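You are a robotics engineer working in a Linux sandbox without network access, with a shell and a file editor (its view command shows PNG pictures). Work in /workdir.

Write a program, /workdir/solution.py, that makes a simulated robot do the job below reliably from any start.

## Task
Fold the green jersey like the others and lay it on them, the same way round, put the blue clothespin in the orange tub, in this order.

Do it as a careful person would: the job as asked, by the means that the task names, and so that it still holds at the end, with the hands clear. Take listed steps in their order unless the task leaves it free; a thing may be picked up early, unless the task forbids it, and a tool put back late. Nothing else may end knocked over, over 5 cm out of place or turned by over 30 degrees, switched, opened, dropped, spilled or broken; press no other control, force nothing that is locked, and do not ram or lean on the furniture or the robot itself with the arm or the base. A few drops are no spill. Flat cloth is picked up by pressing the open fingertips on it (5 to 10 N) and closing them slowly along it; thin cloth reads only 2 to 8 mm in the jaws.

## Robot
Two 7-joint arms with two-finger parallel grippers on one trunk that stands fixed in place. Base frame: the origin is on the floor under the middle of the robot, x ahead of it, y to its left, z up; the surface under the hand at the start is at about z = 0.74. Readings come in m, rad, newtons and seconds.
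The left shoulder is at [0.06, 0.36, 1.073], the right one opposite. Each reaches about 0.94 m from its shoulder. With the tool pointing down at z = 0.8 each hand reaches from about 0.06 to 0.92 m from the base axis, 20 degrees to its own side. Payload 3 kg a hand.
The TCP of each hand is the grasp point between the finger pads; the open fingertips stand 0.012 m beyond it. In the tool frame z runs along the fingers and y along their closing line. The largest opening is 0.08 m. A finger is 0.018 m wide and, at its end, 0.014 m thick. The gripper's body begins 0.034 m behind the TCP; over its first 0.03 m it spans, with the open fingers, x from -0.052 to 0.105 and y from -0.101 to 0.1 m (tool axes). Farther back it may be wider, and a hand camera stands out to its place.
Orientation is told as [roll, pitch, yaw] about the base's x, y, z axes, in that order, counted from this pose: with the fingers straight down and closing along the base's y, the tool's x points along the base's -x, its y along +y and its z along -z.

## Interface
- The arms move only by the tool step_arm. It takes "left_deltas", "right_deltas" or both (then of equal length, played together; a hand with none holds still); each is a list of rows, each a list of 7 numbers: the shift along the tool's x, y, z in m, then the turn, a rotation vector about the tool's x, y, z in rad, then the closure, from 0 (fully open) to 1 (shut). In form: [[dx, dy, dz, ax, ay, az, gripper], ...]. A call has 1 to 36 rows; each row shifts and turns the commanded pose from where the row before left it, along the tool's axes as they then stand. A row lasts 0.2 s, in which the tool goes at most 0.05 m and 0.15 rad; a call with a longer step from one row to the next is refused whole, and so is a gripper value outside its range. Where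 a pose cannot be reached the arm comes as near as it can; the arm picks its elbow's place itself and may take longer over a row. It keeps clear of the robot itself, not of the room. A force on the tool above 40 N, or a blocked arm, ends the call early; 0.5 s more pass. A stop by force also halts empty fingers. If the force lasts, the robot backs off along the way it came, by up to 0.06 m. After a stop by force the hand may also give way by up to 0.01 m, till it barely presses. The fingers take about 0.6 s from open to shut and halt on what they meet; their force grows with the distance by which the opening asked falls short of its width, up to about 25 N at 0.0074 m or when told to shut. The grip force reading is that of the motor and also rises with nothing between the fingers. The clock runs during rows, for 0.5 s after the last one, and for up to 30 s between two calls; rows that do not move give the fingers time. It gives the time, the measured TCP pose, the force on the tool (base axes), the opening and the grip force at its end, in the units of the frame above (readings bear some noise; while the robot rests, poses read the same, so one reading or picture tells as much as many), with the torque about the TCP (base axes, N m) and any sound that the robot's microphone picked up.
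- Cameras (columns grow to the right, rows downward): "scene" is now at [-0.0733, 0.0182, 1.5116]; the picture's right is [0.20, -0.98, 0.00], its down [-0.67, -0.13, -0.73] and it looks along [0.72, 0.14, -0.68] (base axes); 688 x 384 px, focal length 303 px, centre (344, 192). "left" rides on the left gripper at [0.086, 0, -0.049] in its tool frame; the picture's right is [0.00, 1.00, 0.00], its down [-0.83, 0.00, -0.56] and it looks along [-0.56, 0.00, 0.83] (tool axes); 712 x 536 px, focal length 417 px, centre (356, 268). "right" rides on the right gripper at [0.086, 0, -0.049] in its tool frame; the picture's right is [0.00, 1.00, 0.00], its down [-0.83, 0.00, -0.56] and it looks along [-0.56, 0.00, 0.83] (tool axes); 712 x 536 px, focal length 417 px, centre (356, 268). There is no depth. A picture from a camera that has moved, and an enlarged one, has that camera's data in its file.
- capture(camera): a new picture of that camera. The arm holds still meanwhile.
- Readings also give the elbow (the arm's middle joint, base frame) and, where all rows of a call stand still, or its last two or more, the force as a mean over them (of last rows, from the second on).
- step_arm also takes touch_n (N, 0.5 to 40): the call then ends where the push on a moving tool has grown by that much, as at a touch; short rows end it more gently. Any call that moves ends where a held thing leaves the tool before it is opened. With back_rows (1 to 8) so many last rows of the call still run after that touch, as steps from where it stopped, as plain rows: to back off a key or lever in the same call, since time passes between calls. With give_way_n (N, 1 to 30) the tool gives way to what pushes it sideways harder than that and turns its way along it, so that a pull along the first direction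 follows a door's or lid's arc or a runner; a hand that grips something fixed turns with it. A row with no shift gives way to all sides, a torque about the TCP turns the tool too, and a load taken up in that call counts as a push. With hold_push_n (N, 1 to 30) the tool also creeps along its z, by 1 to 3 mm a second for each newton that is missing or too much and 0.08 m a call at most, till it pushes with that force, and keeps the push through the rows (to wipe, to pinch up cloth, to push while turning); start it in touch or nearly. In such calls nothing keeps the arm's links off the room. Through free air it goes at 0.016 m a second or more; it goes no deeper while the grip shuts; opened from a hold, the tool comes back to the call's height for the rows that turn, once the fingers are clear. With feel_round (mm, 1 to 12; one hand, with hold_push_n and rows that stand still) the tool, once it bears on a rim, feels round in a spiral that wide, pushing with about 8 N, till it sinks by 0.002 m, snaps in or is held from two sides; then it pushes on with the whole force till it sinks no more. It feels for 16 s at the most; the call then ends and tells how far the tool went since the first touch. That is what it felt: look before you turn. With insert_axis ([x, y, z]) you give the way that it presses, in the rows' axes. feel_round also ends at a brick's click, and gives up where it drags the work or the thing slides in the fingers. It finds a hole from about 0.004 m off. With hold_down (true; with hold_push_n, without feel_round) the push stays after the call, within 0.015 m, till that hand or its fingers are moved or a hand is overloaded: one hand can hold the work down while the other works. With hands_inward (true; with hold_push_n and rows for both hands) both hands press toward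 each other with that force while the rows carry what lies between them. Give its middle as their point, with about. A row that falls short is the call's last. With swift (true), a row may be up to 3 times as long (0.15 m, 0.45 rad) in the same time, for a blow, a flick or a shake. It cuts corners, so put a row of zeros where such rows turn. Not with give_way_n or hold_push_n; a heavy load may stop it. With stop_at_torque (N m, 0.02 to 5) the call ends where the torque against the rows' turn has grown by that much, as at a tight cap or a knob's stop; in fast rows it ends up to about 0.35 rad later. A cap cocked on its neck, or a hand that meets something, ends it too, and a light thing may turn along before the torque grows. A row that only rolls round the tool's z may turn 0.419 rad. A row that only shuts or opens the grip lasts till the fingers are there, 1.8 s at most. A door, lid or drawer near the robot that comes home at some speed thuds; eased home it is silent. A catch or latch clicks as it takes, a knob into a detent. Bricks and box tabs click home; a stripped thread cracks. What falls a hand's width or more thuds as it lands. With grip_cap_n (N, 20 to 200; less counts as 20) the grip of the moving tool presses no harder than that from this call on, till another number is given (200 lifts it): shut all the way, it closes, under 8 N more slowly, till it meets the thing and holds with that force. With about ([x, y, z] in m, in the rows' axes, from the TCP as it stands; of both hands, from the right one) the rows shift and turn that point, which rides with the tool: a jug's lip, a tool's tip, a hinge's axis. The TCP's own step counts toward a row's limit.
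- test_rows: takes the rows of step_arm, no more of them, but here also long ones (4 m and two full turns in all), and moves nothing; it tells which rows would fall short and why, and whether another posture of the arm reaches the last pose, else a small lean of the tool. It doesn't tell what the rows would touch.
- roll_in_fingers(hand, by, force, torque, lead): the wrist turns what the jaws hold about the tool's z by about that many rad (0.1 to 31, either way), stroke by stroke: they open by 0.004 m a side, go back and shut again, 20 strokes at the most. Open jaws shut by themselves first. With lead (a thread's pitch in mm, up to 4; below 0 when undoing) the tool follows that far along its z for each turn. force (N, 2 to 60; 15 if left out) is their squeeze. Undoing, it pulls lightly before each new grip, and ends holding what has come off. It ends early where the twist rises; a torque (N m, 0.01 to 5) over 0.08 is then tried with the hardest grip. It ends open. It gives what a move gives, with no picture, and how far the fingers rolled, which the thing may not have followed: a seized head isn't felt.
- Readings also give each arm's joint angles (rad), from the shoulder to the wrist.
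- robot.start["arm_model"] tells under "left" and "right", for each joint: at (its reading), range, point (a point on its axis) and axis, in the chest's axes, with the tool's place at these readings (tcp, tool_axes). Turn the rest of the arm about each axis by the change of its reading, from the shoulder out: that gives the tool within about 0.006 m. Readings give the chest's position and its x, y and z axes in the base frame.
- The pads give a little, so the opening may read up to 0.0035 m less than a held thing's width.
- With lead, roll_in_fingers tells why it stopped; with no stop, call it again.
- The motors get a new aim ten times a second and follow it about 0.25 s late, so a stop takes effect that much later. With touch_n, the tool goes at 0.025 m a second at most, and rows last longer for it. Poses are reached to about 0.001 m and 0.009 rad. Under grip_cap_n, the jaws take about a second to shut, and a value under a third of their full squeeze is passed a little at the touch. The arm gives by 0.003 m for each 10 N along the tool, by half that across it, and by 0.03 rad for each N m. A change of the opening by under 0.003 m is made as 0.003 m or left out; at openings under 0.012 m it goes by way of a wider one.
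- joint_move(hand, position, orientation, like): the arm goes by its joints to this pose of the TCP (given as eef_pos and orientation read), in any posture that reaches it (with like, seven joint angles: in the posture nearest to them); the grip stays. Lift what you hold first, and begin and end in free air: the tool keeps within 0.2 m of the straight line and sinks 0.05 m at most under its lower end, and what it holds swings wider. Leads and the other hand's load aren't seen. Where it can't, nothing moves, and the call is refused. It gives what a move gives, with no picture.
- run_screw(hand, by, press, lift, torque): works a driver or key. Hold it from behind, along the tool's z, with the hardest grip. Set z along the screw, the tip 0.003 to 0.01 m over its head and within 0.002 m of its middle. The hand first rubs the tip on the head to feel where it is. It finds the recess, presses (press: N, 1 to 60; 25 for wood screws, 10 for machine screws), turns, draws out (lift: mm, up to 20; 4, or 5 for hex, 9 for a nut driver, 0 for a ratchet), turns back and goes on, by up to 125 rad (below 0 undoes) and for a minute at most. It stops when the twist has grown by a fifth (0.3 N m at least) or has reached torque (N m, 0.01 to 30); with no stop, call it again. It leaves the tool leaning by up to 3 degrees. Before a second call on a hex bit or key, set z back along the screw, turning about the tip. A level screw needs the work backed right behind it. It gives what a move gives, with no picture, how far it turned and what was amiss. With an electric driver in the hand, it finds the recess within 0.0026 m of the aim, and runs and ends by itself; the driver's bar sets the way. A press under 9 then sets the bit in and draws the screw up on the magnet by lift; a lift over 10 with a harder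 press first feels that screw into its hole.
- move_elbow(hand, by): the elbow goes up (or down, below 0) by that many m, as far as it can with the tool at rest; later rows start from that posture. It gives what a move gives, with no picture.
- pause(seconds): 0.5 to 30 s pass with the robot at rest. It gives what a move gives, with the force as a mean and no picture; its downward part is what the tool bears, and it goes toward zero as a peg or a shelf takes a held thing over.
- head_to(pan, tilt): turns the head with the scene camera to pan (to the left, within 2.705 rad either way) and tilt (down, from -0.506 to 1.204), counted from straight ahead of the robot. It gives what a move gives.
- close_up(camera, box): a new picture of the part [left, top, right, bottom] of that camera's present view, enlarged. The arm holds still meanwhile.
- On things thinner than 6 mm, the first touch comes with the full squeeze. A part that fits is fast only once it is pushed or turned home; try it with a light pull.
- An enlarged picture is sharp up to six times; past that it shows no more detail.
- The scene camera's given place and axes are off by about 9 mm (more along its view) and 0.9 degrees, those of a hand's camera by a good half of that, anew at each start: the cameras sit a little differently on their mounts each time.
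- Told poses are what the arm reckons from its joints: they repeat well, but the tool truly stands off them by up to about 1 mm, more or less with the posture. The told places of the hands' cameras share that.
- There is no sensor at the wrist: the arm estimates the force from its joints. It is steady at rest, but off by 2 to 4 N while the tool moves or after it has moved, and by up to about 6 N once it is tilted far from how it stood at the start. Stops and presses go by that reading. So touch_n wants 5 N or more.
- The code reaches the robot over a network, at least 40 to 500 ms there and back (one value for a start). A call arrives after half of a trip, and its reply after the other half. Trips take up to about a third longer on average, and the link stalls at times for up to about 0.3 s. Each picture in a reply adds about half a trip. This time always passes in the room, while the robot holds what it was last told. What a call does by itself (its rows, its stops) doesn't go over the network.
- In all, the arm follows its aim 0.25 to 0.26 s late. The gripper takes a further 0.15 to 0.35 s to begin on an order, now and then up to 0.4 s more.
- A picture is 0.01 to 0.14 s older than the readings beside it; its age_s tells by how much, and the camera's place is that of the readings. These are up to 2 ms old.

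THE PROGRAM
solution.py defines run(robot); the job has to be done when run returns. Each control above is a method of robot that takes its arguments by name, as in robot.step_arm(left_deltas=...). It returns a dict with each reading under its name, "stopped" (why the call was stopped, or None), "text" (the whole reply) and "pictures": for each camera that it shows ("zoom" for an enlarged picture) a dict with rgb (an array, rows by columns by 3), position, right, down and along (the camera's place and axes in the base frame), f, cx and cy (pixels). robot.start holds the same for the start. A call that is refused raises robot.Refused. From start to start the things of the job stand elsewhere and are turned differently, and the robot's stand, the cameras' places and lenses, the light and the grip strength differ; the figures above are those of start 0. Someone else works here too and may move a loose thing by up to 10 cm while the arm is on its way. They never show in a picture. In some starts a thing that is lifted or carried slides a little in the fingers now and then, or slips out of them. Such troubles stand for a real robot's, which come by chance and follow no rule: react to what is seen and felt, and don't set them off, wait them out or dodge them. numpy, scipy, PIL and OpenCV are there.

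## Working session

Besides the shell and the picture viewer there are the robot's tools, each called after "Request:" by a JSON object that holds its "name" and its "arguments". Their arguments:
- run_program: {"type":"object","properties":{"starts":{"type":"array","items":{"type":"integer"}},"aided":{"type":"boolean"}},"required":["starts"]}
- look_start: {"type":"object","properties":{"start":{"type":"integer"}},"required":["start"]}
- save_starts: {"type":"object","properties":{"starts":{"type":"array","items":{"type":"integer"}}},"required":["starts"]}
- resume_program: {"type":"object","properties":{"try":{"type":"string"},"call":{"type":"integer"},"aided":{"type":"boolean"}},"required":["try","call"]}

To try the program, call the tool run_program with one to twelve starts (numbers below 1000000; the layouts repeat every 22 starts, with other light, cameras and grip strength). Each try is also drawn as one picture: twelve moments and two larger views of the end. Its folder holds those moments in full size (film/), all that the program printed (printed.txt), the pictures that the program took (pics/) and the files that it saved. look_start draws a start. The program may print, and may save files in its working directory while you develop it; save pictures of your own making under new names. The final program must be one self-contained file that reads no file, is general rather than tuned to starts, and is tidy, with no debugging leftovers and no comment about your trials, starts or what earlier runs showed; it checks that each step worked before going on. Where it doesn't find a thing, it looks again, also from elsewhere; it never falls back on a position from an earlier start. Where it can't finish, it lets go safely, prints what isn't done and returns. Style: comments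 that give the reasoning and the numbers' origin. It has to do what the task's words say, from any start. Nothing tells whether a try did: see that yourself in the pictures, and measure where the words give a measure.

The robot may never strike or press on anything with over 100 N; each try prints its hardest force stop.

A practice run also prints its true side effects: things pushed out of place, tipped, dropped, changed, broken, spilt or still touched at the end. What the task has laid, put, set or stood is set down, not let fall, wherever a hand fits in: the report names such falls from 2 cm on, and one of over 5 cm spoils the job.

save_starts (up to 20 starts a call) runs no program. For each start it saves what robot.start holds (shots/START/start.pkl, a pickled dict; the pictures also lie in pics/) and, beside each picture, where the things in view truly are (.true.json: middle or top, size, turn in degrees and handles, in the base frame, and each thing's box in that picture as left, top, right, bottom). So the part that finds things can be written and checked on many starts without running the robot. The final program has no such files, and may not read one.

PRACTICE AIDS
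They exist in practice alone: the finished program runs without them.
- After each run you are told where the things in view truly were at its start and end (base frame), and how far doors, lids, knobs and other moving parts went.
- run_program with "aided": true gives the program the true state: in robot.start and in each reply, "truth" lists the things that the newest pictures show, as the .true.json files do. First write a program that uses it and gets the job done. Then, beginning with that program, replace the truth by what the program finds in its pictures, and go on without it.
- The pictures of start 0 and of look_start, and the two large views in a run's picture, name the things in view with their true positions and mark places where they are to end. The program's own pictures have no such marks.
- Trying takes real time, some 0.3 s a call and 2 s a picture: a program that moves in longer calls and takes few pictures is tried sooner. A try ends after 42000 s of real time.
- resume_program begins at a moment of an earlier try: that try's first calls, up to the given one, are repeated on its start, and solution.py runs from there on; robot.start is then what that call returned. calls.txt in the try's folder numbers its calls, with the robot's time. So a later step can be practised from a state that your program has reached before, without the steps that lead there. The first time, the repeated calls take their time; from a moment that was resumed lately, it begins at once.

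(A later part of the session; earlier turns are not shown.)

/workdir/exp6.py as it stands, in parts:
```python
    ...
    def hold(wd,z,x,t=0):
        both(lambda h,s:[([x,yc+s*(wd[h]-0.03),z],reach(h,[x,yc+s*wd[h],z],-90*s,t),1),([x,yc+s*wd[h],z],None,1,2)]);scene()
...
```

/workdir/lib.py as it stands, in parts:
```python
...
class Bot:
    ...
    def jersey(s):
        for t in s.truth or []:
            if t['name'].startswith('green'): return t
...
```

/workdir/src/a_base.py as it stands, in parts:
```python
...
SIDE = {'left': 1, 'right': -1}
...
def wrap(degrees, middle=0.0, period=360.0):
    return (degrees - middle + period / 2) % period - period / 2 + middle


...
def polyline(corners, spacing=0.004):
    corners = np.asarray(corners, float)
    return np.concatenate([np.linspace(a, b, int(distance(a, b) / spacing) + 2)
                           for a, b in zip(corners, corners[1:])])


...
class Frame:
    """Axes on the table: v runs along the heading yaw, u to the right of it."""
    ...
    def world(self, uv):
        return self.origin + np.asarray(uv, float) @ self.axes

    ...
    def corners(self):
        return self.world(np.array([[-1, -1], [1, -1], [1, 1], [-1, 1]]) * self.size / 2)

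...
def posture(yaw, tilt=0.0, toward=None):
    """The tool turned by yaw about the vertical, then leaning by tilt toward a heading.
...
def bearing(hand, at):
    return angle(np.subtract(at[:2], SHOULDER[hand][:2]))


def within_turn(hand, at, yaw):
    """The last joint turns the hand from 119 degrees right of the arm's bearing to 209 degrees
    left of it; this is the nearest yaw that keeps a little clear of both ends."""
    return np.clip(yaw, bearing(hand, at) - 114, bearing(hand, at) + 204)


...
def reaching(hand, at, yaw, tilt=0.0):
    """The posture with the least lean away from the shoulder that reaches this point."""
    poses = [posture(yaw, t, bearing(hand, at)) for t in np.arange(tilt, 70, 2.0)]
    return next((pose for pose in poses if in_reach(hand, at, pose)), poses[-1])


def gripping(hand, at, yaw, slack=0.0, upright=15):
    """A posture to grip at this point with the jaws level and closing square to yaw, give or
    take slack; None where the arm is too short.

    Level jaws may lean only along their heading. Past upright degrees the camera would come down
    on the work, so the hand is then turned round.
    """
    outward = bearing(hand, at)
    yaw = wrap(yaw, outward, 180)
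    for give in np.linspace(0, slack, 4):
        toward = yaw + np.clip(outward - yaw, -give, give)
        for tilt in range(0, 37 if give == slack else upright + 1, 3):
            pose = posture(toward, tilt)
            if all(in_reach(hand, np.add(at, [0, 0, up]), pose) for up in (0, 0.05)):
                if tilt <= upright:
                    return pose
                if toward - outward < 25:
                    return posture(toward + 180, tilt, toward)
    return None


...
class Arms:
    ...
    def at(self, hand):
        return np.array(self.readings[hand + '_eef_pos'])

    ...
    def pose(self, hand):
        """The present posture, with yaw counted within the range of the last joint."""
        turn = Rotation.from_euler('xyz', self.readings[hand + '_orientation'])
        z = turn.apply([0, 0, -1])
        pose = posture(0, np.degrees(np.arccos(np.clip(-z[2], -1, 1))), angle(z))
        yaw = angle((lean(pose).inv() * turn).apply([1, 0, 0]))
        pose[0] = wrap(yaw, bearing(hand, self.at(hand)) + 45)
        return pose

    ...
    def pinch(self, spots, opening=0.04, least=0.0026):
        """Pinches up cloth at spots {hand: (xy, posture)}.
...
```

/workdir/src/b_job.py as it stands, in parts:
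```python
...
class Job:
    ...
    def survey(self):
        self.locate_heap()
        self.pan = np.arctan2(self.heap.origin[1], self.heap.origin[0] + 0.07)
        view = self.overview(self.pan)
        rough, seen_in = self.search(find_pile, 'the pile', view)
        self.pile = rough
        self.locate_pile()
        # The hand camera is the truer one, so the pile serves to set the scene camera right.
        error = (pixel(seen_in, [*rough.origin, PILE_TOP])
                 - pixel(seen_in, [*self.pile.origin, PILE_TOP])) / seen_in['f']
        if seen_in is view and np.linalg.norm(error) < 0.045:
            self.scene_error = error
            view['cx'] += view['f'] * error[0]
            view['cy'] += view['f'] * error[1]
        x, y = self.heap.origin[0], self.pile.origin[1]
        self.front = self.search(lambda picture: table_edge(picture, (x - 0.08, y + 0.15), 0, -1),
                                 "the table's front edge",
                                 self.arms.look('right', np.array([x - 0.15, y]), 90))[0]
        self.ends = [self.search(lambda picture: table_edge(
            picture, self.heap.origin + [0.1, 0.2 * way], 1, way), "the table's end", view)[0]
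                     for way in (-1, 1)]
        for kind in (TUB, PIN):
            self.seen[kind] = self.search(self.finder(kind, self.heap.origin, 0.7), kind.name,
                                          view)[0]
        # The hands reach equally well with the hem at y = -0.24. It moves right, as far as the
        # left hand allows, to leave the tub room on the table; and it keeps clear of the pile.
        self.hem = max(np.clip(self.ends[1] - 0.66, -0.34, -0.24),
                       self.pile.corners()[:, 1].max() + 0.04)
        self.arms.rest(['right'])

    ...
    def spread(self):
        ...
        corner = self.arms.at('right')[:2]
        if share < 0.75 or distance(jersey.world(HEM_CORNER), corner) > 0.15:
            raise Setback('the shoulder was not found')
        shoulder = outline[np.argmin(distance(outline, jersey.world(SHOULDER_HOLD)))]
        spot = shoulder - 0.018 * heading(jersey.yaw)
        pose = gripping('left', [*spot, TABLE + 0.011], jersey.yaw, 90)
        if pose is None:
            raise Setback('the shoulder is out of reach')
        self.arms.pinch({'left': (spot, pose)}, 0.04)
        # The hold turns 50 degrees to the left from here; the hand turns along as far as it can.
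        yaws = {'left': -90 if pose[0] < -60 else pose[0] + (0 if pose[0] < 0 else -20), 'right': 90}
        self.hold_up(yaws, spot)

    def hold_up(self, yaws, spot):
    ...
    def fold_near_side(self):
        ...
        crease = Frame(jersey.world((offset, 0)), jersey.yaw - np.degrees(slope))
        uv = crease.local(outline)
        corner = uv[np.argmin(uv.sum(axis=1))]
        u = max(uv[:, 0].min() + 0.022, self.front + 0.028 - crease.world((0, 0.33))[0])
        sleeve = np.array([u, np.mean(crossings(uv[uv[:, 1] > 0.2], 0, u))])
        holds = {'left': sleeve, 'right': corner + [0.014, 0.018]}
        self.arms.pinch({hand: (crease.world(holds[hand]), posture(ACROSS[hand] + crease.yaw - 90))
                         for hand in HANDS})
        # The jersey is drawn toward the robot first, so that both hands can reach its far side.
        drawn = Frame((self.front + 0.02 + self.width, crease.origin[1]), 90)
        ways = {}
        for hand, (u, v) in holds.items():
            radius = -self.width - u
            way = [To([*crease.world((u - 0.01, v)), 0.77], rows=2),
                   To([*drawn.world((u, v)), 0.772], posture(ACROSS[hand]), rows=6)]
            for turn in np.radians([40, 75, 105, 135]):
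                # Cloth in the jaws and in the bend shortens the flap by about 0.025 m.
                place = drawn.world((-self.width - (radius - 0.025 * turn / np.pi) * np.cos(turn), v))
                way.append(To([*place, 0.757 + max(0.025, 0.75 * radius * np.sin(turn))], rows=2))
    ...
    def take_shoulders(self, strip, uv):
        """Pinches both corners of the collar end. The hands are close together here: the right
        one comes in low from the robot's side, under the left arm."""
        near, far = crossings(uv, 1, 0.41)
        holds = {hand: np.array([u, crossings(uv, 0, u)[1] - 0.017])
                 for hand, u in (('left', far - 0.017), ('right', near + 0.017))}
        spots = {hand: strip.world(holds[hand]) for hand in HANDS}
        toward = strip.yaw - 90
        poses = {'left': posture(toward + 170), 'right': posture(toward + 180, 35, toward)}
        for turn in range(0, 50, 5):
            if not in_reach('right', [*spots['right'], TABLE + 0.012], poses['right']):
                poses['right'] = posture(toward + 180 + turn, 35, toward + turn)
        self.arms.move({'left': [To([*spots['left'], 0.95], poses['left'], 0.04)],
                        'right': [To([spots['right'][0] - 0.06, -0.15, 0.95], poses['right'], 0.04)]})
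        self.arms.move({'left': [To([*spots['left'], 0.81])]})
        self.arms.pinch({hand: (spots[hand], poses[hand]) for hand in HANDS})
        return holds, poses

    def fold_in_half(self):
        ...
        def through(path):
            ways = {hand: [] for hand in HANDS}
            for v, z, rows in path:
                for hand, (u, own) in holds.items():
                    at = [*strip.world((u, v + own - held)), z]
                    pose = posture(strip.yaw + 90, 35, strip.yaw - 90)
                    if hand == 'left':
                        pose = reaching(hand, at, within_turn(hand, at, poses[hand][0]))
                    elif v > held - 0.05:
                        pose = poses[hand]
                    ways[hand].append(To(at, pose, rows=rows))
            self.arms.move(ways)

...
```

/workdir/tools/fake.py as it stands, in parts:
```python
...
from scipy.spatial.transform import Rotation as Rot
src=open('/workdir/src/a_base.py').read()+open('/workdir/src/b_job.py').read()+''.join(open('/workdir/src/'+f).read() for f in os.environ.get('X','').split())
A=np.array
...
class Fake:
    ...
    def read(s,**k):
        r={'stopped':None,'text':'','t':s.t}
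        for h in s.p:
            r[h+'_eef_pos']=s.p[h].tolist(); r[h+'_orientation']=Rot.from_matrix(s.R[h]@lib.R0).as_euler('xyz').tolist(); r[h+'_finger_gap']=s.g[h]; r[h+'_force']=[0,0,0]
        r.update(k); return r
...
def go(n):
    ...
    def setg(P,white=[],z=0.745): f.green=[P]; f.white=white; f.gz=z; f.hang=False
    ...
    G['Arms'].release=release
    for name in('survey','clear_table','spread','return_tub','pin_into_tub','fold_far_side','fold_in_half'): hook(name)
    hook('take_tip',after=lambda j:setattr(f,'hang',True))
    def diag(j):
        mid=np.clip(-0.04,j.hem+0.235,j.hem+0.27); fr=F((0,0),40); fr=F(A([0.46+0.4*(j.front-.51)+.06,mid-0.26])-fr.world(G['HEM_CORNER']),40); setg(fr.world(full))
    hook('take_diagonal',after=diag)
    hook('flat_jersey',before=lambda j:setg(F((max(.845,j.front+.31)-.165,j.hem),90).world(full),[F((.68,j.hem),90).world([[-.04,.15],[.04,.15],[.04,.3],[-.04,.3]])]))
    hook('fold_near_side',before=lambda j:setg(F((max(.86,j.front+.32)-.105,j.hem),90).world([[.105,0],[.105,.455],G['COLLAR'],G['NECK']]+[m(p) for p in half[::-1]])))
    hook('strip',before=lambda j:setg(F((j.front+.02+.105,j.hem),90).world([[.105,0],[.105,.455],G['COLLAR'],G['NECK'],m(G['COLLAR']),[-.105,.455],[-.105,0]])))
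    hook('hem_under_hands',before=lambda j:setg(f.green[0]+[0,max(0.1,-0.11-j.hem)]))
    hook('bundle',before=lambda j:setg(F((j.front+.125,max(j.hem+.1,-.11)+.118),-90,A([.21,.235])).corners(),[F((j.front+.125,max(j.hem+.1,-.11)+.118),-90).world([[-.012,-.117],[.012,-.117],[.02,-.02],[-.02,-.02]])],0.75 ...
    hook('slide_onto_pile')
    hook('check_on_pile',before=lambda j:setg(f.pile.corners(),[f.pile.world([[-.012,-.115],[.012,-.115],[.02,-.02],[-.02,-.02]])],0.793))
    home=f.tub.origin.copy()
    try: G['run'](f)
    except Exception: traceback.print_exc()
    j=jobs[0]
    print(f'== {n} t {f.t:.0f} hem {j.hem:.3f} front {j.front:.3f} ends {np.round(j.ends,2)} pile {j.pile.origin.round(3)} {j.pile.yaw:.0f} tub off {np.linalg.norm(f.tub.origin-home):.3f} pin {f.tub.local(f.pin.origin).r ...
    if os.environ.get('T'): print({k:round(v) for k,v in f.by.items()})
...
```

```bash
cd /workdir; cat exp6.py | sed -n 1,200p; cut -c1-200 runs/006_start7/log.txt | head -70
```

```text
import sys;sys.path.insert(0,'/workdir')
from lib import *
HS=('left','right');SG={'left':1,'right':-1};OT={'left':'right','right':'left'}
Z=0.7505
def G(w): return 1-w/0.08
VAR={ # route, opening, half, carry, taper
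7:('P2',0.035,'two','mid',0),29:('P2',0.025,'one','mid',0),51:('P2',0.035,'one','mid',1),73:('P2',0.03,'slide','corner',0),
95:('P4',0.035,'two','mid2',0),117:('P4',0.03,'one','mid2',1),139:('P4',0.025,'collar','mid',0),
161:('P1',0.035,'two','mid',0),183:('P1',0.03,'one','mid2',0),205:('P1',0.025,'one','mid',1),
227:('P3',0.035,'two','corner',0),249:('P3',0.03,'one','mid',0)}
def run(robot):
    b=Bot(robot);n=int(os.getcwd().split('start')[-1])
    route,w,halfmode,carry,taper=VAR[n];b.log('variant',VAR[n])
    T={t['name']:t for t in b.truth};J=b.jersey();c=A(J['centre']);oc=A(J['own_corners']);yc=-0.06
    pile=A([0.692,-0.508]);phi=13.;tub=A([0.608,0.244]);pin=A([0.747,0.258])
    b.call('head_to',pan=-0.1,tilt=0.62)
    OC=lambda:A(b.jersey()['own_corners'])
    def both(f,hs=HS,**k): return b.go(**{h:f(h,SG[h]) for h in hs},**k)
    IN=lambda s,t=0:ori(-90*s,t,0)
    def scene(): return b.cap('scene',[144,80,544,304])
    k=[0]
    def look(hs=HS,up=True):
        both(lambda h,s:([(b.pose(h)[0]+[0,0,0.04],None,None)] if up else [])+[([0.69,yc+0.24*s,1.05],IN(s),0)],hs)
        im={h:rect(b.cap(h)) for h in hs}
        img=im[hs[0]] if len(hs)==1 else np.where((YS>yc)[None,:,None],im['left'],im['right'])
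        k[0]+=1;j=int((0.6-yc-0.36)/RES);cv2.imwrite(f'top{k[0]}.png',img[35:305,j:j+360,::-1]);return outline(img)
    def zp(R,z): t=np.arccos(min(1,-R[2,2]));return z-0.012+0.012*np.cos(t)+0.009*np.sin(t)
    def pinch(P,R,w=w,z=Z):
        hs=list(P);zz={h:zp(R[h],z[h] if isinstance(z,dict) else z) for h in hs}
        both(lambda h,s:[([*P[h][:2],zz[h]+0.07],R[h],G(w)),([*P[h][:2],zz[h]+0.012],None,None,2),([*P[h][:2],zz[h]],None,None,2),(None,None,1,3),(None,None,1,2)],hs)
    def release(hs=HS,w=0.03):
        both(lambda h,s:[(None,None,G(w),1),(None,None,None,1),(b.pose(h)[0]+[0,0,0.05],None,None,2)],hs)
    def grab(h,i,out=0.0,R=None,up=0.02,inn=0.008):
        R=ori(-90*SG[h],75,0) if R is None else R;z=R[:,2]
        def tgt():
            tip=OC()[i];ax=b.pose(OT[h])[0];r=unit([*(tip-ax)[:2],0])
            return tip+[0,0,up]+inn*z+out*r
        b.go(**{h:[(tgt()-0.1*z,R,G(0.06))]});b.cap(h);t=tgt()
        b.go(**{h:[(t,R,None,3),(None,None,1,1),(None,None,1,2)]})
    def pinchR(h,p,yaw):
        for dy in (0,15,30,45,60,75,90):
            d=(bearing(h,p)-yaw+180)%360-180;y=yaw+np.clip(d,-dy,dy)
            for t in range(0,24,3):
                R=ori(y,t)
                if stretch(h,[*p[:2],Z],R)<0.703 and stretch(h,[*p[:2],Z+0.07],R)<0.703: return R
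        return R
    # ---- clear the tub and the pin
    a=np.radians(-117);e=A([np.cos(a),np.sin(a)]);wall=tub+0.0465*A([-e[1],e[0]]);R=ori(63-180+90-90,0)
    b.go(left=[([*wall,0.86],R,G(0.03)),([*wall,0.779],None,None,3),(None,None,1,1),(None,None,1,2)],grip_cap_n=20)
    b.go(left=[([*wall,0.785],None,1),([wall[0],wall[1]+0.13,0.785],None,1,6),([wall[0],wall[1]+0.13,0.779],None,1,2),(None,None,G(0.03),1),([wall[0],wall[1]+0.13,0.86],None,None)])
    b.go(left=[([*pin,0.85],ori(-59,0),G(0.04)),([*pin,0.755],None,None,3),(None,None,1,1),(None,None,1,2)])
    b.go(left=[([*pin,0.78],None,1),([pin[0],pin[1]+0.13,0.78],None,1,4),([pin[0],pin[1]+0.13,0.756],None,1,2),(None,None,G(0.04),1),([pin[0],pin[1]+0.13,0.88],None,None)],grip_cap_n=200)
    b.call('head_to',pan=0.0,tilt=0.6)
    # ---- first grasp
    first='left' if route in('P2','P3') else 'right';second=OT[first];s1=SG[first]
    b.go(**{second:[([0.6,-0.35*s1,1.12],ori(90*s1,45,0),0),([0.66,-0.30*s1,1.12],ori(90*s1,75,0),0)]})
    d=unit((oc[3]-c)[:2]);p=oc[3][:2]-0.016*d;hd=np.degrees(np.arctan2(d[1],d[0]))-(180 if first=='left' else 0)
    R=ori(hd,0,0) if first=='left' else ori(hd-30,8,0)
    pinch({first:p},{first:R},0.045)
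    b.go(**{first:[([*p,0.85],None,1),([0.66,(p[1]+0.04*s1)/2,1.1],ori(-40*s1,10,0),1),([0.66,0.04*s1,1.48],ori(-40*s1,50,0),1)]})
    b.cap('scene',[200,0,500,300]);b.cap(second)
    def hold(wd,z,x,t=0):
        both(lambda h,s:[([x,yc+s*(wd[h]-0.03),z],reach(h,[x,yc+s*wd[h],z],-90*s,t),1),([x,yc+s*wd[h],z],None,1,2)]);scene()
    def path(wd,pts,ya=None):
        both(lambda h,s:[([x,yc+s*wd[h],z],reach(h,[x,yc+s*wd[h],z],-90*s),1,r) for x,z,r in pts])
    def away(wd,xe,z0=1.13):
        path(wd,[(0.46,z0-0.13,3),(0.55,0.88,4),(xe-0.1,0.80,6),(xe,0.768,4)])
    C='left' if route in('P2','P3') else 'right';H=OT[C];sc=SG[C]
    if route in('P3','P4'):
        r=OC()[0]-b.pose(first)[0];a=np.degrees(np.arctan2(r[1],r[0]));b.log('corner angle',a)
        turn=(-90*s1-a+180)%360-180;turn=-s1*np.clip(-s1*turn,-20,60)
        b.go(**{first:[([0.60,0.04*s1,1.40],ori(-40*s1+turn,45),1,7),(None,None,1,5)]})
        b.cap('scene',[200,0,500,300]);b.cap(second)
        r=OC()[0]-b.pose(first)[0];a=np.degrees(np.arctan2(-r[1],-r[0]));b.log('approach',a)
        grab(second,0,R=ori(s1*np.clip(s1*a,45,125),75),up=-0.003,inn=0.014)
        wd={C:0.095,H:0.22};b.go(**{first:[([0.58,0.06*s1,1.3],None,1,2)]});hold(wd,1.22,0.55,25);hold(wd,1.2,0.47,15)
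    else:
        grab(second,1)
        wd={h:0.245 for h in HS}
        if route=='P2':
            hold(wd,1.14,0.72,10);path(wd,[(0.82,1.07,2),(0.62,0.86,7),(0.46,0.80,5)])
        else:
            wd={'left':0.29,'right':0.20};hold(wd,1.14,0.50,10);path(wd,[(0.47,1.02,3),(0.58,0.88,4),(0.83,0.80,7)])
        scene();release([C]);O=look([C]);S=OC()[2][:2];N=A(b.jersey()['neck'][:2]);hp=b.pose(H)[0][:2]
        S=O[np.argmin(np.linalg.norm(O-S,axis=1))];dist=0.125 if route=='P2' else 0.20
        cand=O[abs(np.linalg.norm(O-S,axis=1)-dist)<0.003];q=cand[np.argmax(np.linalg.norm(cand-hp,axis=1)-np.linalg.norm(cand-N,axis=1))]
        e=unit(q-hp);q=q-0.016*e;yaw=np.degrees(np.arctan2(-e[1],-e[0]));b.log('shoulder',q,S,yaw)
        yaw=(yaw+90*sc+180)%360-180-90*sc
        pinch({C:q},{C:pinchR(C,q,yaw)})
        wd={H:0.22,C:0.165 if route=='P2' else 0.20}
        m=(q+hp)/2
        b.go(**{C:[([*q,0.83],None,1,2),([0.62,yc+sc*0.08,1.0],reach(C,[0.62,yc+sc*0.08,1.0],-90*sc),1)],H:[(None,None,1,2),([0.58,yc-sc*0.24,1.0],IN(-sc),1)]})
        hold(wd,1.2,0.47,10)
    if route=='P1':
        path(wd,[(0.46,1.0,4),(0.55,0.90,4),(0.78,0.85,7)])
        b.go(**{C:[([0.85,yc+sc*wd[C],0.785],reach(C,[0.85,yc+sc*wd[C],0.785],-90*sc),1,3),([0.855,yc+sc*wd[C],0.77],None,1,3),(None,None,1,2)],
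                H:[([0.87,yc-sc*0.22,0.82],reach(H,[0.87,yc-sc*0.22,0.82],90*sc),1,3),([0.83,yc-sc*0.22,0.80],None,1,3),([0.80,yc-sc*0.22,0.772],None,1,2)]})
    elif route=='P3':
        path(wd,[(0.46,1.08,4),(0.55,0.96,4),(0.76,0.90,7)])
        b.go(**{C:[([0.86,yc+sc*0.10,0.89],reach(C,[0.86,yc+sc*0.10,0.89],-90*sc),1,3),([0.79,yc+sc*0.10,0.85],None,1,3),([0.70,yc+sc*0.10,0.775],lean(-90*sc),1,4)],
                H:[([0.87,yc-sc*0.22,0.82],reach(H,[0.87,yc-sc*0.22,0.82],90*sc),1,3),([0.83,yc-sc*0.22,0.80],None,1,3),([0.80,yc-sc*0.22,0.772],None,1,4)]})
    else:
        if route=='P2': away(wd,0.845)
        else:
            path(wd,[(0.46,1.0,4),(0.55,0.88,4),(0.74,0.80,6)])
            b.go(**{C:[([0.86,yc+sc*0.10,0.79],reach(C,[0.86,yc+sc*0.10,0.79],-90*sc),1,4)],H:[([0.81,yc-sc*0.22,0.77],reach(H,[0.81,yc-sc*0.22,0.77],90*sc),1,4)]})
        scene();release();O=look()
        o=OC()[:2,:2];hn,hf=o[np.argsort(o[:,0])];N=A(b.jersey()['neck'][:2]);m=(hn+hf)/2;ev=unit(N-m);eu=A([ev[1],-ev[0]])*sc
        u=(O-m)@eu;v=(O-m)@ev;line=-0.102 if not taper else -0.102
        sel=abs(u-line)<0.004;v0,v1=v[sel].min(),v[sel].max();b.log('mountain',m,ev,v0,v1)
        lh=line+(0.018 if taper else 0);lc=line-(0.006 if taper else 0)
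        P={H:m+lh*eu+(v0+0.013)*ev,C:m+lc*eu+(v1-0.018)*ev};ya=np.degrees(np.arctan2(ev[1],ev[0]))-90*sc
        pinch(P,{h:ori(-90*SG[h]+ya,0) for h in HS})
        L=np.linalg.norm(P[H]-P[C]);wd={H:0.222,C:L-0.222}
        both(lambda h,s:[([P[h][0]-0.02,P[h][1],0.83],None,1,3),([0.5,yc+s*wd[h],1.0],IN(s),1,5),([0.47,yc+s*wd[h],1.16],IN(s),1,4)]);scene()
        away(wd,0.86)
    scene();release();O=look()
    # ---- near flap
    def fit(O,side,lo,hi):
        ys=np.arange(lo,hi,0.01);xs=[(max if side>0 else min)(O[abs(O[:,1]-y)<0.003,0]) for y in ys];return np.polyfit(ys,xs,1)
    y0,y1=O[:,1].min(),O[:,1].max();f=fit(O,1,y0+0.06,y1-0.07)
    ev=unit([f[0],1])*sc;eu=A([ev[1],-ev[0]])*sc;org=A([np.polyval(f,yc),yc])
    u=(O-org)@eu;v=(O-org)@ev;i=np.argmin(u+v);hc=A([u[i],v[i]]);b.log('near corner',hc,f)
    Wh=0.205-(0.035 if taper else 0);Wc=0.205+(0.005 if taper else 0)
    us=max(u.min()+0.02,(0.535-org[0]));sel=abs(u-us)<0.004;vs=(v[sel].min()+v[sel].max())/2 if sel.any() else hc[1]+0.35
    sel=sel&(v>hc[1]+0.2);vs=(v[sel].min()+v[sel].max())/2 if sel.any() else vs
    uv={H:hc+[0.012,0.016],C:A([us,vs])};F=lambda u,v:org+u*eu+v*ev;b.log('flap',uv)
    pinch({h:F(*uv[h]) for h in HS},{h:IN(SG[h]) for h in HS})
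    drag=0 if halfmode=='slide' else org[0]-0.745
    if drag: both(lambda h,s:[([*F(uv[h][0]-0.01,uv[h][1]),0.77],None,1,2),([*F(uv[h][0]-drag,uv[h][1]),0.772],None,1,6)])
    def arc(h,s):
        line=-(Wh if h==H else Wc);r=line-uv[h][0];line-=drag;W=[]
        for a in np.radians([40,75,105,140]): W.append(([*F(line-r*np.cos(a),uv[h][1]),0.757+max(0.03,0.8*r*np.sin(a))],None,1,2))
        return W+[([*F(line+r-0.012,uv[h][1]),0.772],None,1,2)]
    both(arc);scene();release();O=look()
    # ---- half fold
    y0,y1=O[:,1].min(),O[:,1].max();f=(fit(O,1,y0+0.05,y1-0.06)+fit(O,-1,y0+0.05,y1-0.06))/2
    ev=unit([f[0],1])*sc;eu=A([ev[1],-ev[0]])*sc;org=A([np.polyval(f,yc),yc]);F=lambda u,v:org+u*eu+v*ev
    u=(O-org)@eu;v=(O-org)@ev;v0=np.percentile(v[(abs(u)<0.07)&(v<0)],50);v1=v.max();hw=np.abs(u[(v>v0+0.03)&(v<v0+0.08)]).mean()
    b.log('strip',org,ev,v0,v1,hw);yaw=np.degrees(np.arctan2(ev[1],ev[0]))-90*sc
    def roll(va,vb,hgt=0.19):
        m=(va+vb)/2;r=(vb-va)/2
        return [(m-r*np.cos(a),0.757+max(0.02,hgt*np.sin(a))) for a in np.radians([15,35,55,72,90,108,125,145,162])]+[(vb,0.775)]
    park=lambda h:b.go(**{h:[([0.5,0.42*SG[h],1.05],None,None)]})
    if halfmode=='two':
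        uu={C:-hw+0.028,H:hw-0.028};P={h:F(uu[h],v0+0.016) for h in HS}
        R={C:ori(-45*sc,22),H:ori(135*sc,0)};pinch(P,R,z=0.752)
        both(lambda h,s:[([*F(uu[h],v0+0.03),0.83],None,1,3),([*F(uu[h],v0+0.02),1.0],None,1,6)])
        scene();v1=(A(b.jersey()['neck'][:2])-org)@ev+0.025;b.log('collar now',v1)
        both(lambda h,s:[([*F(uu[h],v0+0.02+(v1-0.025-v0-0.02)*a),z],(reach(h,[*F(uu[h],v1),0.78],135*sc if h==H else -45*sc,0 if h==H else 15) if a>0.4 else None),1,3) for a,z in((0.25,0.96),(0.5,0.91),(0.8,0.84),(1,0.775))])
        scene();release()
    elif halfmode=='slide':
        park(C);p=F(0,v0+0.014);pinch({H:p},{H:ori(yaw+(0 if H=='right' else 0),0)})
        b.go(**{H:[([*F(0,v0+0.03),0.83],None,1,3),([*F(0,v0+0.02),1.0],None,1,6)]})
        scene();v1=(A(b.jersey()['neck'][:2])-org)@ev+0.025;b.log('collar now',v1)
        b.go(**{H:[([*F(0,v0+0.02+(v1-0.025-v0-0.02)*a),z],reach(H,[*F(0,v1),0.78],yaw),1,3) for a,z in((0.25,0.96),(0.5,0.91),(0.8,0.84),(1,0.775))]})
        scene();release([H])
    else:
        h=H if halfmode=='one' else C;park(OT[h]);va,vb=(v0+0.014,v1-0.025) if halfmode=='one' else (v1-0.035,v0+0.03)
        if h=='left' and F(0,min(va*sc,vb*sc)*sc)[1]<-0.2: h='right';b.go(left=[([0.5,0.42,1.05],None,None)])
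        ya=yaw+(90 if h=='right' else -90) if taper else yaw
        pinch({h:F(0,va)},{h:pinchR(h,F(0,va),ya)},0.045 if taper else w,0.752 if taper else Z)
        b.go(**{h:[([*F(0,v),z],reach(h,[*F(0,v),z],ya),1,2) for v,z in roll(va,vb)]});scene();release([h])
    O=look()
    # ---- carry
    sd=-1 if halfmode=='collar' else 1
    u=(O-org)@eu;v=(O-org)@ev*sd;v0=np.median(v[(abs(u)<0.06)&(v<v.mean())]);v1=np.median(v[(abs(u)<0.08)&(v>v.mean())]);sel=(v>v0+0.02)&(v<v0+0.1);um=(u[sel].max()+u[sel].min())/2
    b.log('bundle',v0,v1,um,u[sel].max()-u[sel].min());park('left')
    uo=0.085 if carry=='corner' else 0
    p=F(um-uo,sd*(v0+(0.012 if carry!='mid2' else 0.02)));body=np.degrees(np.arctan2(sd*ev[1],sd*ev[0]))
    face=body+180 if sd>0 else body  # where the print faces once it hangs
    y1=phi+90;y0=y1-((phi-face+180)%360-180)
    pinch({'right':p},{'right':lean(y0,0) if stretch('right',[*p,Z],lean(y0))<0.703 else pinchR('right',p,y0)},0.04 if carry!='mid2' else 0.065,0.753)
    q=p+0.06*sd*ev
    b.go(right=[([*(p+0.01*sd*ev),0.82],None,1,3),([*q,1.04],reach('right',[*q,1.04],y0),1,7),([0.66,-0.25,1.07],lean(y1),1,8),(None,None,1,2)]);scene()
    e=A([np.cos(np.radians(phi)),np.sin(np.radians(phi))]);side=A([-e[1],e[0]])*uo*(-sc)
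    W=[([*(pile+side+e*a),z],r) for a,z,r in((0.14,1.06,3),(0.135,1.01,3),(0.0,0.885,6),(-0.108,0.80,5))]
    b.go(right=[(q,reach('right',q,y1,20),1,r) for q,r in W]);release(['right'],0.04)
    b.go(right=[([pile[0]-0.16,pile[1],1.08],ori(0,0,180),0)]);b.cap('right');b.go(right=[([pile[0],pile[1]-0.15,1.08],IN(-1),0)]);pic=b.cap('right')
    j=int((0.6-pile[1]-0.36)/RES);cv2.imwrite('top9.png',rect(pic,0.79)[35:305,j:j+360,::-1])
    b.log('end',time.time())
variant ('P2', 0.035, 'two', 'mid', 0)
#1 head_to real 4 t 1.4
#2 step_arm real 20 t 8.6 | l n21 [0.6491, 0.2234, 0.7809] F[-1.0, 0.8, 2.6] gap 0.0031 None []
#3 step_arm real 16 t 12.2 | l n12 [0.649, 0.3531, 0.8578] F[-1.4, -1.4, 1.2] gap 0.0301 None []
#4 step_arm real 17 t 17.4 | l n13 [0.7471, 0.2577, 0.7549] F[0.3, 0.8, 0.9] gap 0.0161 None []
#5 step_arm real 13 t 20.7 | l n11 [0.7462, 0.388, 0.8802] F[0.0, 0.7, -0.2] gap 0.0397 None []
#6 head_to real 3 t 21.9
#7 step_arm real 10 t 26.0 | r n16 [0.6605, -0.2998, 1.1197] F[0.1, -0.9, -0.4] gap 0.08 None []
#8 step_arm real 331 t 35.8 | l n18 [0.6918, -0.0151, 0.7547] F[-1.7, -0.5, 9.4] gap 0.004 None []
#9 step_arm real 125 t 39.7 | l n16 [0.661, 0.0359, 1.4759] F[-1.1, 0.6, -0.9] gap 0.004 None []
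#10 close_up real 5 t 39.7
   J {'own_corners': [[0.673, 0.005, 1.101], [0.662, 0.061, 0.944], [0.703, 0.026, 0.992], [0.652, 0.044, 1.465]], 'neck': [0.686, 0.104, 1.25], 'top_z': 1.49, 'lies_open': 0.12}
#11 capture real 9 t 39.7
   J {'own_corners': [[0.677, -0.011, 1.103], [0.655, 0.062, 0.943], [0.714, 0.006, 0.993], [0.652, 0.044, 1.465]], 'neck': [0.694, 0.098, 1.249], 'top_z': 1.49, 'lies_open': 0.13}
#12 step_arm real 55 t 42.2 | r n7 [0.6539, -0.0261, 0.9881] F[1.6, -1.2, 0.4] gap 0.0601 None []
#13 capture real 6 t 42.2
   J {'own_corners': [[0.685, -0.018, 1.103], [0.655, 0.046, 0.941], [0.724, 0.007, 0.993], [0.652, 0.045, 1.465]], 'neck': [0.684, 0.097, 1.247], 'top_z': 1.489, 'lies_open': 0.12}
#14 step_arm real 196 t 49.6 | r n6 [0.6546, 0.0541, 0.9592] F[0.8, -2.5, -0.7] gap 0.0034 None []
#15 step_arm real 159 t 52.6 | l n12 [0.721, 0.1857, 1.1413] F[-0.3, -0.2, 0.5] gap 0.004 | r n12 [0.7196, -0.3049, 1.1401] F[0.9, 0.6, -0.3] gap 0.0034 None []
#16 close_up real 9 t 52.6
   J {'own_corners': [[0.701, -0.118, 0.871], [0.719, -0.32, 1.137], [0.71, -0.198, 0.806], [0.722, 0.202, 1.143]], 'neck': [0.688, 0.065, 0.904], 'top_z': 1.16, 'lies_open': 0.19}
#17 step_arm real 252 t 56.7 | l n15 [0.4605, 0.1858, 0.7996] F[-1.1, 0.3, 0.4] gap 0.004 | r n15 [0.4585, -0.3048, 0.8002] F[1.2, -1.3, 0.4] gap 0.0034 None []
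#18 close_up real 12 t 56.7
   J {'own_corners': [[0.696, -0.108, 0.742], [0.458, -0.319, 0.798], [0.791, -0.183, 0.75], [0.462, 0.202, 0.801]], 'neck': [0.682, 0.081, 0.742], 'top_z': 0.821, 'lies_open': 0.59}
#19 step_arm real 113 t 58.8 | l n4 [0.4607, 0.1862, 0.8495] F[-0.4, -1.6, 0.0] gap 0.0298 None []
#20 step_arm real 111 t 60.9 | l n7 [0.6888, 0.1806, 1.0502] F[-1.6, -1.0, 1.3] gap 0.0797 None []
#21 capture real 10 t 60.9
   J {'own_corners': [[0.695, -0.107, 0.742], [0.459, -0.32, 0.798], [0.79, -0.182, 0.75], [0.502, 0.171, 0.644]], 'neck': [0.682, 0.082, 0.742], 'top_z': 0.821, 'lies_open': 0.57}
shoulder [ 0.74566391 -0.06818925] [ 0.78  -0.184] -140.44429658812024
#22 step_arm real 436 t 71.6 | l n17 [0.749, -0.0689, 0.7563] F[-0.8, 1.3, 8.2] gap 0.004 None []
#23 step_arm real 92 t 74.4 | l n7 [0.6193, 0.0187, 0.9962] F[-0.6, 0.1, -0.1] gap 0.004 | r n7 [0.5795, -0.2998, 1.0003] F[0.6, -1.2, -0.3] gap 0.0034 None []
#24 step_arm real 70 t 76.8 | l n8 [0.4701, 0.105, 1.2003] F[-0.3, 0.1, 0.4] gap 0.004 | r n8 [0.4691, -0.2787, 1.1999] F[0.9, 0.7, 0.5] gap 0.0034 None []
#25 close_up real 6 t 76.8
   J {'own_corners': [[0.469, -0.294, 0.884], [0.469, -0.294, 1.197], [0.518, 0.063, 1.115], [0.478, 0.079, 0.783]], 'neck': [0.502, 0.165, 1.057], 'top_z': 1.222, 'lies_open': 0.11}
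#26 step_arm real 225 t 82.4 | l n19 [0.8472, 0.1066, 0.7705] F[-1.1, 0.7, -0.1] gap 0.004 | r n19 [0.8457, -0.2782, 0.7687] F[0.3, -1.1, 0.1] gap 0.0034 None []
#27 close_up real 11 t 82.4
   J {'own_corners': [[0.535, -0.288, 0.742], [0.845, -0.293, 0.767], [0.827, 0.043, 0.741], [0.48, 0.086, 0.683]], 'neck': [0.714, 0.179, 0.742], 'top_z': 0.79, 'lies_open': 0.86}
#28 step_arm real 72 t 84.5 | l n4 [0.8463, 0.1062, 0.8198] F[-0.3, 1.1, 0.8] gap 0.0298 | r n4 [0.8451, -0.2779, 0.8174] F[0.9, -0.6, 1.5] gap 0.0304 None []
#29 step_arm real 11 t 87.3 | l n7 [0.6909, 0.1806, 1.0494] F[-2.1, 0.2, 0.4] gap 0.08 | r n7 [0.6904, -0.3004, 1.0499] F[0.3, -0.5, 1.6] gap 0.08 None []
#30 capture real 2 t 87.3
   J {'own_corners': [[0.535, -0.288, 0.742], [0.867, -0.29, 0.748], [0.827, 0.043, 0.741], [0.481, 0.086, 0.683]], 'neck': [0.713, 0.18, 0.742], 'top_z': 0.773, 'lies_open': 0.89}
#31 capture real 2 t 87.3
   J {'own_corners': [[0.535, -0.288, 0.742], [0.867, -0.29, 0.748], [0.827, 0.043, 0.741], [0.481, 0.086, 0.683]], 'neck': [0.713, 0.18, 0.742], 'top_z': 0.773, 'lies_open': 0.89}
mountain [ 0.701 -0.289] [0.02557798 0.99967283] 0.00231267594971328 0.4706199640232479
#32 step_arm real 246 t 97.6 | l n15 [0.6104, 0.165, 0.7544] F[-0.3, 0.5, 8.7] gap 0.0031 | r n15 [0.601, -0.2709, 0.7545] F[-0.9, -0.7, 10.3] gap 0.0034 None []
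#33 step_arm real 97 t 100.8 | l n12 [0.4718, 0.1552, 1.1575] F[-1.3, 0.3, -1.1] gap 0.0028 | r n12 [0.4695, -0.2835, 1.1569] F[0.6, -0.4, 0.6] gap 0.0031 None []
#34 close_up real 4 t 100.8
   J {'own_corners': [[0.458, -0.304, 1.112], [0.468, -0.293, 0.867], [0.484, 0.081, 0.784], [0.412, 0.074, 1.011]], 'neck': [0.474, 0.176, 1.051], 'top_z': 1.159, 'lies_open': 0.14}
#35 step_arm real 138 t 106.1 | l n18 [0.8595, 0.1549, 0.7681] F[-2.0, 0.5, -0.1] gap 0.0028 | r n18 [0.8599, -0.279, 0.7689] F[0.8, -0.6, 0.1] gap 0.0031 None []
#36 close_up real 7 t 106.1
   J {'own_corners': [[0.823, -0.3, 0.747], [0.598, -0.296, 0.751], [0.51, 0.084, 0.749], [0.718, 0.085, 0.753]], 'neck': [0.782, 0.178, 0.742], 'top_z': 0.77, 'lies_open': 0.76}
#37 step_arm real 50 t 108.3 | l n4 [0.8587, 0.1557, 0.8178] F[-0.9, 1.2, -0.7] gap 0.0298 | r n4 [0.8593, -0.2796, 0.8186] F[-1.4, -0.4, -0.2] gap 0.0301 None []
#38 step_arm real 7 t 111.1 | l n7 [0.6896, 0.1804, 1.0491] F[-1.8, 0.1, 0.4] gap 0.08 | r n7 [0.6906, -0.3013, 1.0492] F[-0.2, -1.6, -0.3] gap 0.0797 None []
#39 capture real 2 t 111.1
   J {'own_corners': [[0.818, -0.298, 0.746], [0.598, -0.296, 0.751], [0.51, 0.084, 0.749], [0.717, 0.085, 0.752]], 'neck': [0.779, 0.179, 0.742], 'top_z': 0.762, 'lies_open': 0.77}
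#40 capture real 2 t 111.1
   J {'own_corners': [[0.818, -0.298, 0.746], [0.598, -0.296, 0.751], [0.51, 0.084, 0.749], [0.717, 0.085, 0.752]], 'neck': [0.779, 0.179, 0.742], 'top_z': 0.762, 'lies_open': 0.77}
near corner [-0.27440898 -0.22809292] [-0.00697013  0.87039431]
flap {'right': array([-0.26240898, -0.21209292]), 'left': array([-0.33581252,  0.11132401])}
#41 step_arm real 221 t 122.1 | l n16 [0.5349, 0.0484, 0.7545] F[-2.9, -1.5, 8.5] gap 0.0037 | r n16 [0.6123, -0.2748, 0.7541] F[1.0, -0.1, 8.1] gap 0.0037 None []
#42 step_arm real 67 t 124.5 | l n8 [0.4072, 0.0482, 0.7695] F[0.1, 0.7, -0.5] gap 0.0037 | r n8 [0.4812, -0.275, 0.7689] F[1.1, -0.4, 1.7] gap 0.0037 None []
#43 step_arm real 89 t 128.0 | l n10 [0.6574, 0.0499, 0.773] F[-0.9, 1.5, 1.9] gap 0.0037 | r n10 [0.5866, -0.274, 0.773] F[1.6, 1.0, 0.1] gap 0.0037 None []
#44 close_up real 6 t 128.0
   J {'own_corners': [[0.675, -0.304, 0.746], [0.586, -0.29, 0.775], [0.631, 0.074, 0.763], [0.579, 0.074, 0.753]], 'neck': [0.64, 0.172, 0.742], 'top_z': 0.781, 'lies_open': 0.51}
#45 step_arm real 59 t 130.9 | l n4 [0.658, 0.0503, 0.8229] F[-1.0, 0.9, 0.3] gap 0.0298 | r n4 [0.586, -0.2738, 0.8223] F[0.9, -0.7, 0.3] gap 0.0295 None []
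#46 step_arm real 6 t 132.7 | l n6 [0.6894, 0.1802, 1.0497] F[0.3, 0.6, 0.6] gap 0.0797 | r n6 [0.6907, -0.2996, 1.0502] F[0.4, -0.9, 0.3] gap 0.08 None []
#47 capture real 2 t 132.7
   J {'own_corners': [[0.675, -0.304, 0.746], [0.625, -0.292, 0.759], [0.702, 0.076, 0.762], [0.579, 0.074, 0.753]], 'neck': [0.64, 0.172, 0.742], 'top_z': 0.763, 'lies_open': 0.51}
#48 capture real 2 t 132.7
   J {'own_corners': [[0.675, -0.304, 0.746], [0.625, -0.292, 0.759], [0.702, 0.076, 0.762], [0.579, 0.074, 0.753]], 'neck': [0.64, 0.172, 0.742], 'top_z': 0.763, 'lies_open': 0.51}
```

```bash
cd /workdir; python3 - <<'E'
s=open('src/a_base.py').read()
def rep(s,a,b):
    assert s.count(a)==1,(a,s.count(a)); return s.replace(a,b)
s=rep(s,'''def within_turn(hand, at, yaw):
    """The last joint turns the hand from 119 degrees right of the arm's bearing to 209 degrees
    left of it; this is the nearest yaw that keeps a little clear of both ends."""
    return np.clip(yaw, bearing(hand, at) - 114, bearing(hand, at) + 204)
''','''def middle_yaw(hand, at):
    """By the arm model the last joint turns the hand 164 degrees either way from this yaw."""
    return bearing(hand, at) - 45 * SIDE[hand]


def within_turn(hand, at, yaw):
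    """The nearest yaw that keeps a little clear of the ends of the last joint."""
    return np.clip(yaw, middle_yaw(hand, at) - 159, middle_yaw(hand, at) + 159)
''')
s=rep(s,'''                if toward - outward < 25:
                    return posture(toward + 180, tilt, toward)
''','''                round_about = toward - 180 * SIDE[hand]
                if within_turn(hand, at, round_about) == round_about:
                    return posture(round_about, tilt, toward)
''')
s=rep(s,"pose[0] = wrap(yaw, bearing(hand, self.at(hand)) + 45)","pose[0] = wrap(yaw, middle_yaw(hand, self.at(hand)))")
open('src/a_base.py','w').write(s)
j=open('src/b_job.py').read()
j=rep(j,'''        self.arms.pinch({'left': (spot, pose)}, 0.04)
        # The hold turns 50 degrees to the left from here; the hand turns along as far as it can.
        yaws = {'left': -90 if pose[0] < -60 else pose[0] + (0 if pose[0] < 0 else -20), 'right': 90}
        self.hold_up(yaws, spot)
''','''        pose[0] = wrap(pose[0], -130, 180)      # with the camera away from the other hand
        self.arms.pinch({'left': (spot, pose)}, 0.04)
        # The hand turns along with the jersey, so that the cloth is not twisted in its hold.
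        self.hold_up({'left': np.clip(pose[0] + 90 - jersey.yaw, -125, -90), 'right': 90}, spot)
''')
j=rep(j,"'left': posture(toward + 170)","'left': posture(toward - 180)")
j=rep(j,"pose = reaching(hand, at, within_turn(hand, at, poses[hand][0]))","pose = reaching(hand, at, poses[hand][0])")
j=rep(j,"self.pile.corners()[:, 1].max() + 0.04)","self.pile.corners()[:, 1].max() + 0.025)")
j=rep(j,'''        # The jersey is drawn toward the robot first, so that both hands can reach its far side.
        drawn = Frame((self.front + 0.02 + self.width, crease.origin[1]), 90)
''','''        # The jersey is drawn toward the robot first, so that both hands can reach its far side;
        # and to the right, if the pile allows it and the right hand would not reach the collar.
        x = self.front + 0.02 + self.width
        beside = polyline(self.pile.corners()[[0, 1, 2, 3, 0]])
        free = np.max(beside[beside[:, 0] < x + 0.03, 1], initial=-1) + 0.025
        drawn = Frame((x, min(crease.origin[1], max(free, -0.15))), 90)
''')
open('src/b_job.py','w').write(j)
f=open('tools/fake.py').read()
f=rep(f,"fr=F((0,0),40); fr=F(A([0.46+0.4*(j.front-.51)+.06,mid-0.26])-fr.world(G['HEM_CORNER']),40)","fr=F((0,0),42); fr=F(A([0.46+0.4*(j.front-.51)-.025,mid-0.27])-fr.world(G['HEM_CORNER']),42)")
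f=rep(f,"setg(F((j.front+.02+.105,j.hem),90)","setg(F((j.front+.02+.105,min(j.hem,-0.122)),90)")
f=rep(f,"max(j.hem+.1,-.11)+.118),-90,A","max(min(j.hem,-.122)+.1,-.11)+.118),-90,A")
f=rep(f,"max(j.hem+.1,-.11)+.118),-90).world","max(min(j.hem,-.122)+.1,-.11)+.118),-90).world")
open('tools/fake.py','w').write(f)
E
time python3 tools/fake.py 2>&1 | cut -c1-250
```

```text
== 0 t 223 hem -0.098 front 0.509 ends [-0.59  0.69] pile [ 0.787 -0.263] 21 tub off 0.005 pin [-0.011 -0.002]
== 1 t 228 hem -0.120 front 0.509 ends [-0.59  0.69] pile [ 0.697 -0.255] -2 tub off 0.004 pin [-0.011 -0.002]
== 2 t 210 hem -0.240 front 0.509 ends [-0.79  0.49] pile [ 0.773 -0.421] -21 tub off 0.000 pin [-0.011 -0.002]
== 3 t 235 hem -0.240 front 0.508 ends [-0.79  0.49] pile [ 0.755 -0.471] 16 tub off 0.005 pin [-0.011 -0.002]
== 4 t 221 hem -0.226 front 0.509 ends [-0.69  0.59] pile [ 0.761 -0.368] 6 tub off 0.000 pin [-0.011 -0.001]
== 5 t 209 hem -0.240 front 0.509 ends [-0.79  0.48] pile [ 0.716 -0.479] 30 tub off 0.000 pin [-0.011 -0.002]
== 6 t 217 hem -0.275 front 0.509 ends [-0.89  0.39] pile [ 0.726 -0.521] -10 tub off 0.000 pin [-0.011 -0.002]
== 7 t 217 hem -0.240 front 0.509 ends [-0.79  0.49] pile [ 0.692 -0.51 ] 13 tub off 0.000 pin [-0.011  0.002]
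Not done: make room; fold the jersey and lay it on the pile; put the tub back; put the clothespin in the tub (there is no room to put the blue clothespin aside).
== 8 t 34 hem -0.276 front 0.509 ends [-0.89  0.38] pile [ 0.75  -0.651] 19 tub off 0.176 pin [0.106 0.299]
== 9 t 219 hem -0.240 front 0.510 ends [-0.79  0.49] pile [ 0.767 -0.419] 16 tub off 0.000 pin [-0.011  0.002]
== 10 t 229 hem -0.275 front 0.509 ends [-0.89  0.39] pile [ 0.786 -0.643] 28 tub off 0.000 pin [-0.011 -0.001]
== 11 t 215 hem -0.203 front 0.509 ends [-0.68  0.59] pile [ 0.84  -0.362] -16 tub off 0.000 pin [-0.011 -0.002]
== 12 t 212 hem -0.276 front 0.509 ends [-0.89  0.38] pile [ 0.8   -0.634] -2 tub off 0.000 pin [-0.011 -0.002]
Not done: make room; fold the jersey and lay it on the pile; put the tub back; put the clothespin in the tub (there is no room to put the orange tub aside).
== 13 t 19 hem -0.340 front 0.509 ends [-1.1   0.18] pile [ 0.844 -0.749] -30 tub off 0.000 pin [-0.082 -0.136]
== 14 t 216 hem -0.240 front 0.558 ends [-0.84  0.43] pile [ 0.788 -0.606] -8 tub off 0.000 pin [-0.011  0.002]
== 15 t 214 hem -0.276 front 0.510 ends [-0.89  0.38] pile [ 0.749 -0.64 ] 24 tub off 0.000 pin [-0.011 -0.002]
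== 16 t 221 hem -0.240 front 0.510 ends [-0.79  0.49] pile [ 0.738 -0.541] 0 tub off 0.000 pin [-0.011  0.002]
== 17 t 218 hem -0.168 front 0.509 ends [-0.69  0.58] pile [ 0.73  -0.341] -30 tub off 0.000 pin [-0.011  0.002]
== 18 t 210 hem -0.276 front 0.509 ends [-0.89  0.38] pile [ 0.688 -0.547] 18 tub off 0.000 pin [-0.011 -0.002]
== 19 t 217 hem -0.228 front 0.509 ends [-0.69  0.59] pile [ 0.759 -0.394] 21 tub off 0.000 pin [-0.011  0.002]
== 20 t 234 hem -0.327 front 0.558 ends [-0.94  0.33] pile [ 0.793 -0.698] -14 tub off 0.000 pin [-0.011 -0.002]
== 21 t 225 hem -0.240 front 0.510 ends [-0.79  0.49] pile [ 0.766 -0.491] 3 tub off 0.005 pin [-0.011 -0.002]
real	2m15.469s
user	4m18.130s
sys	0m4.735s
```

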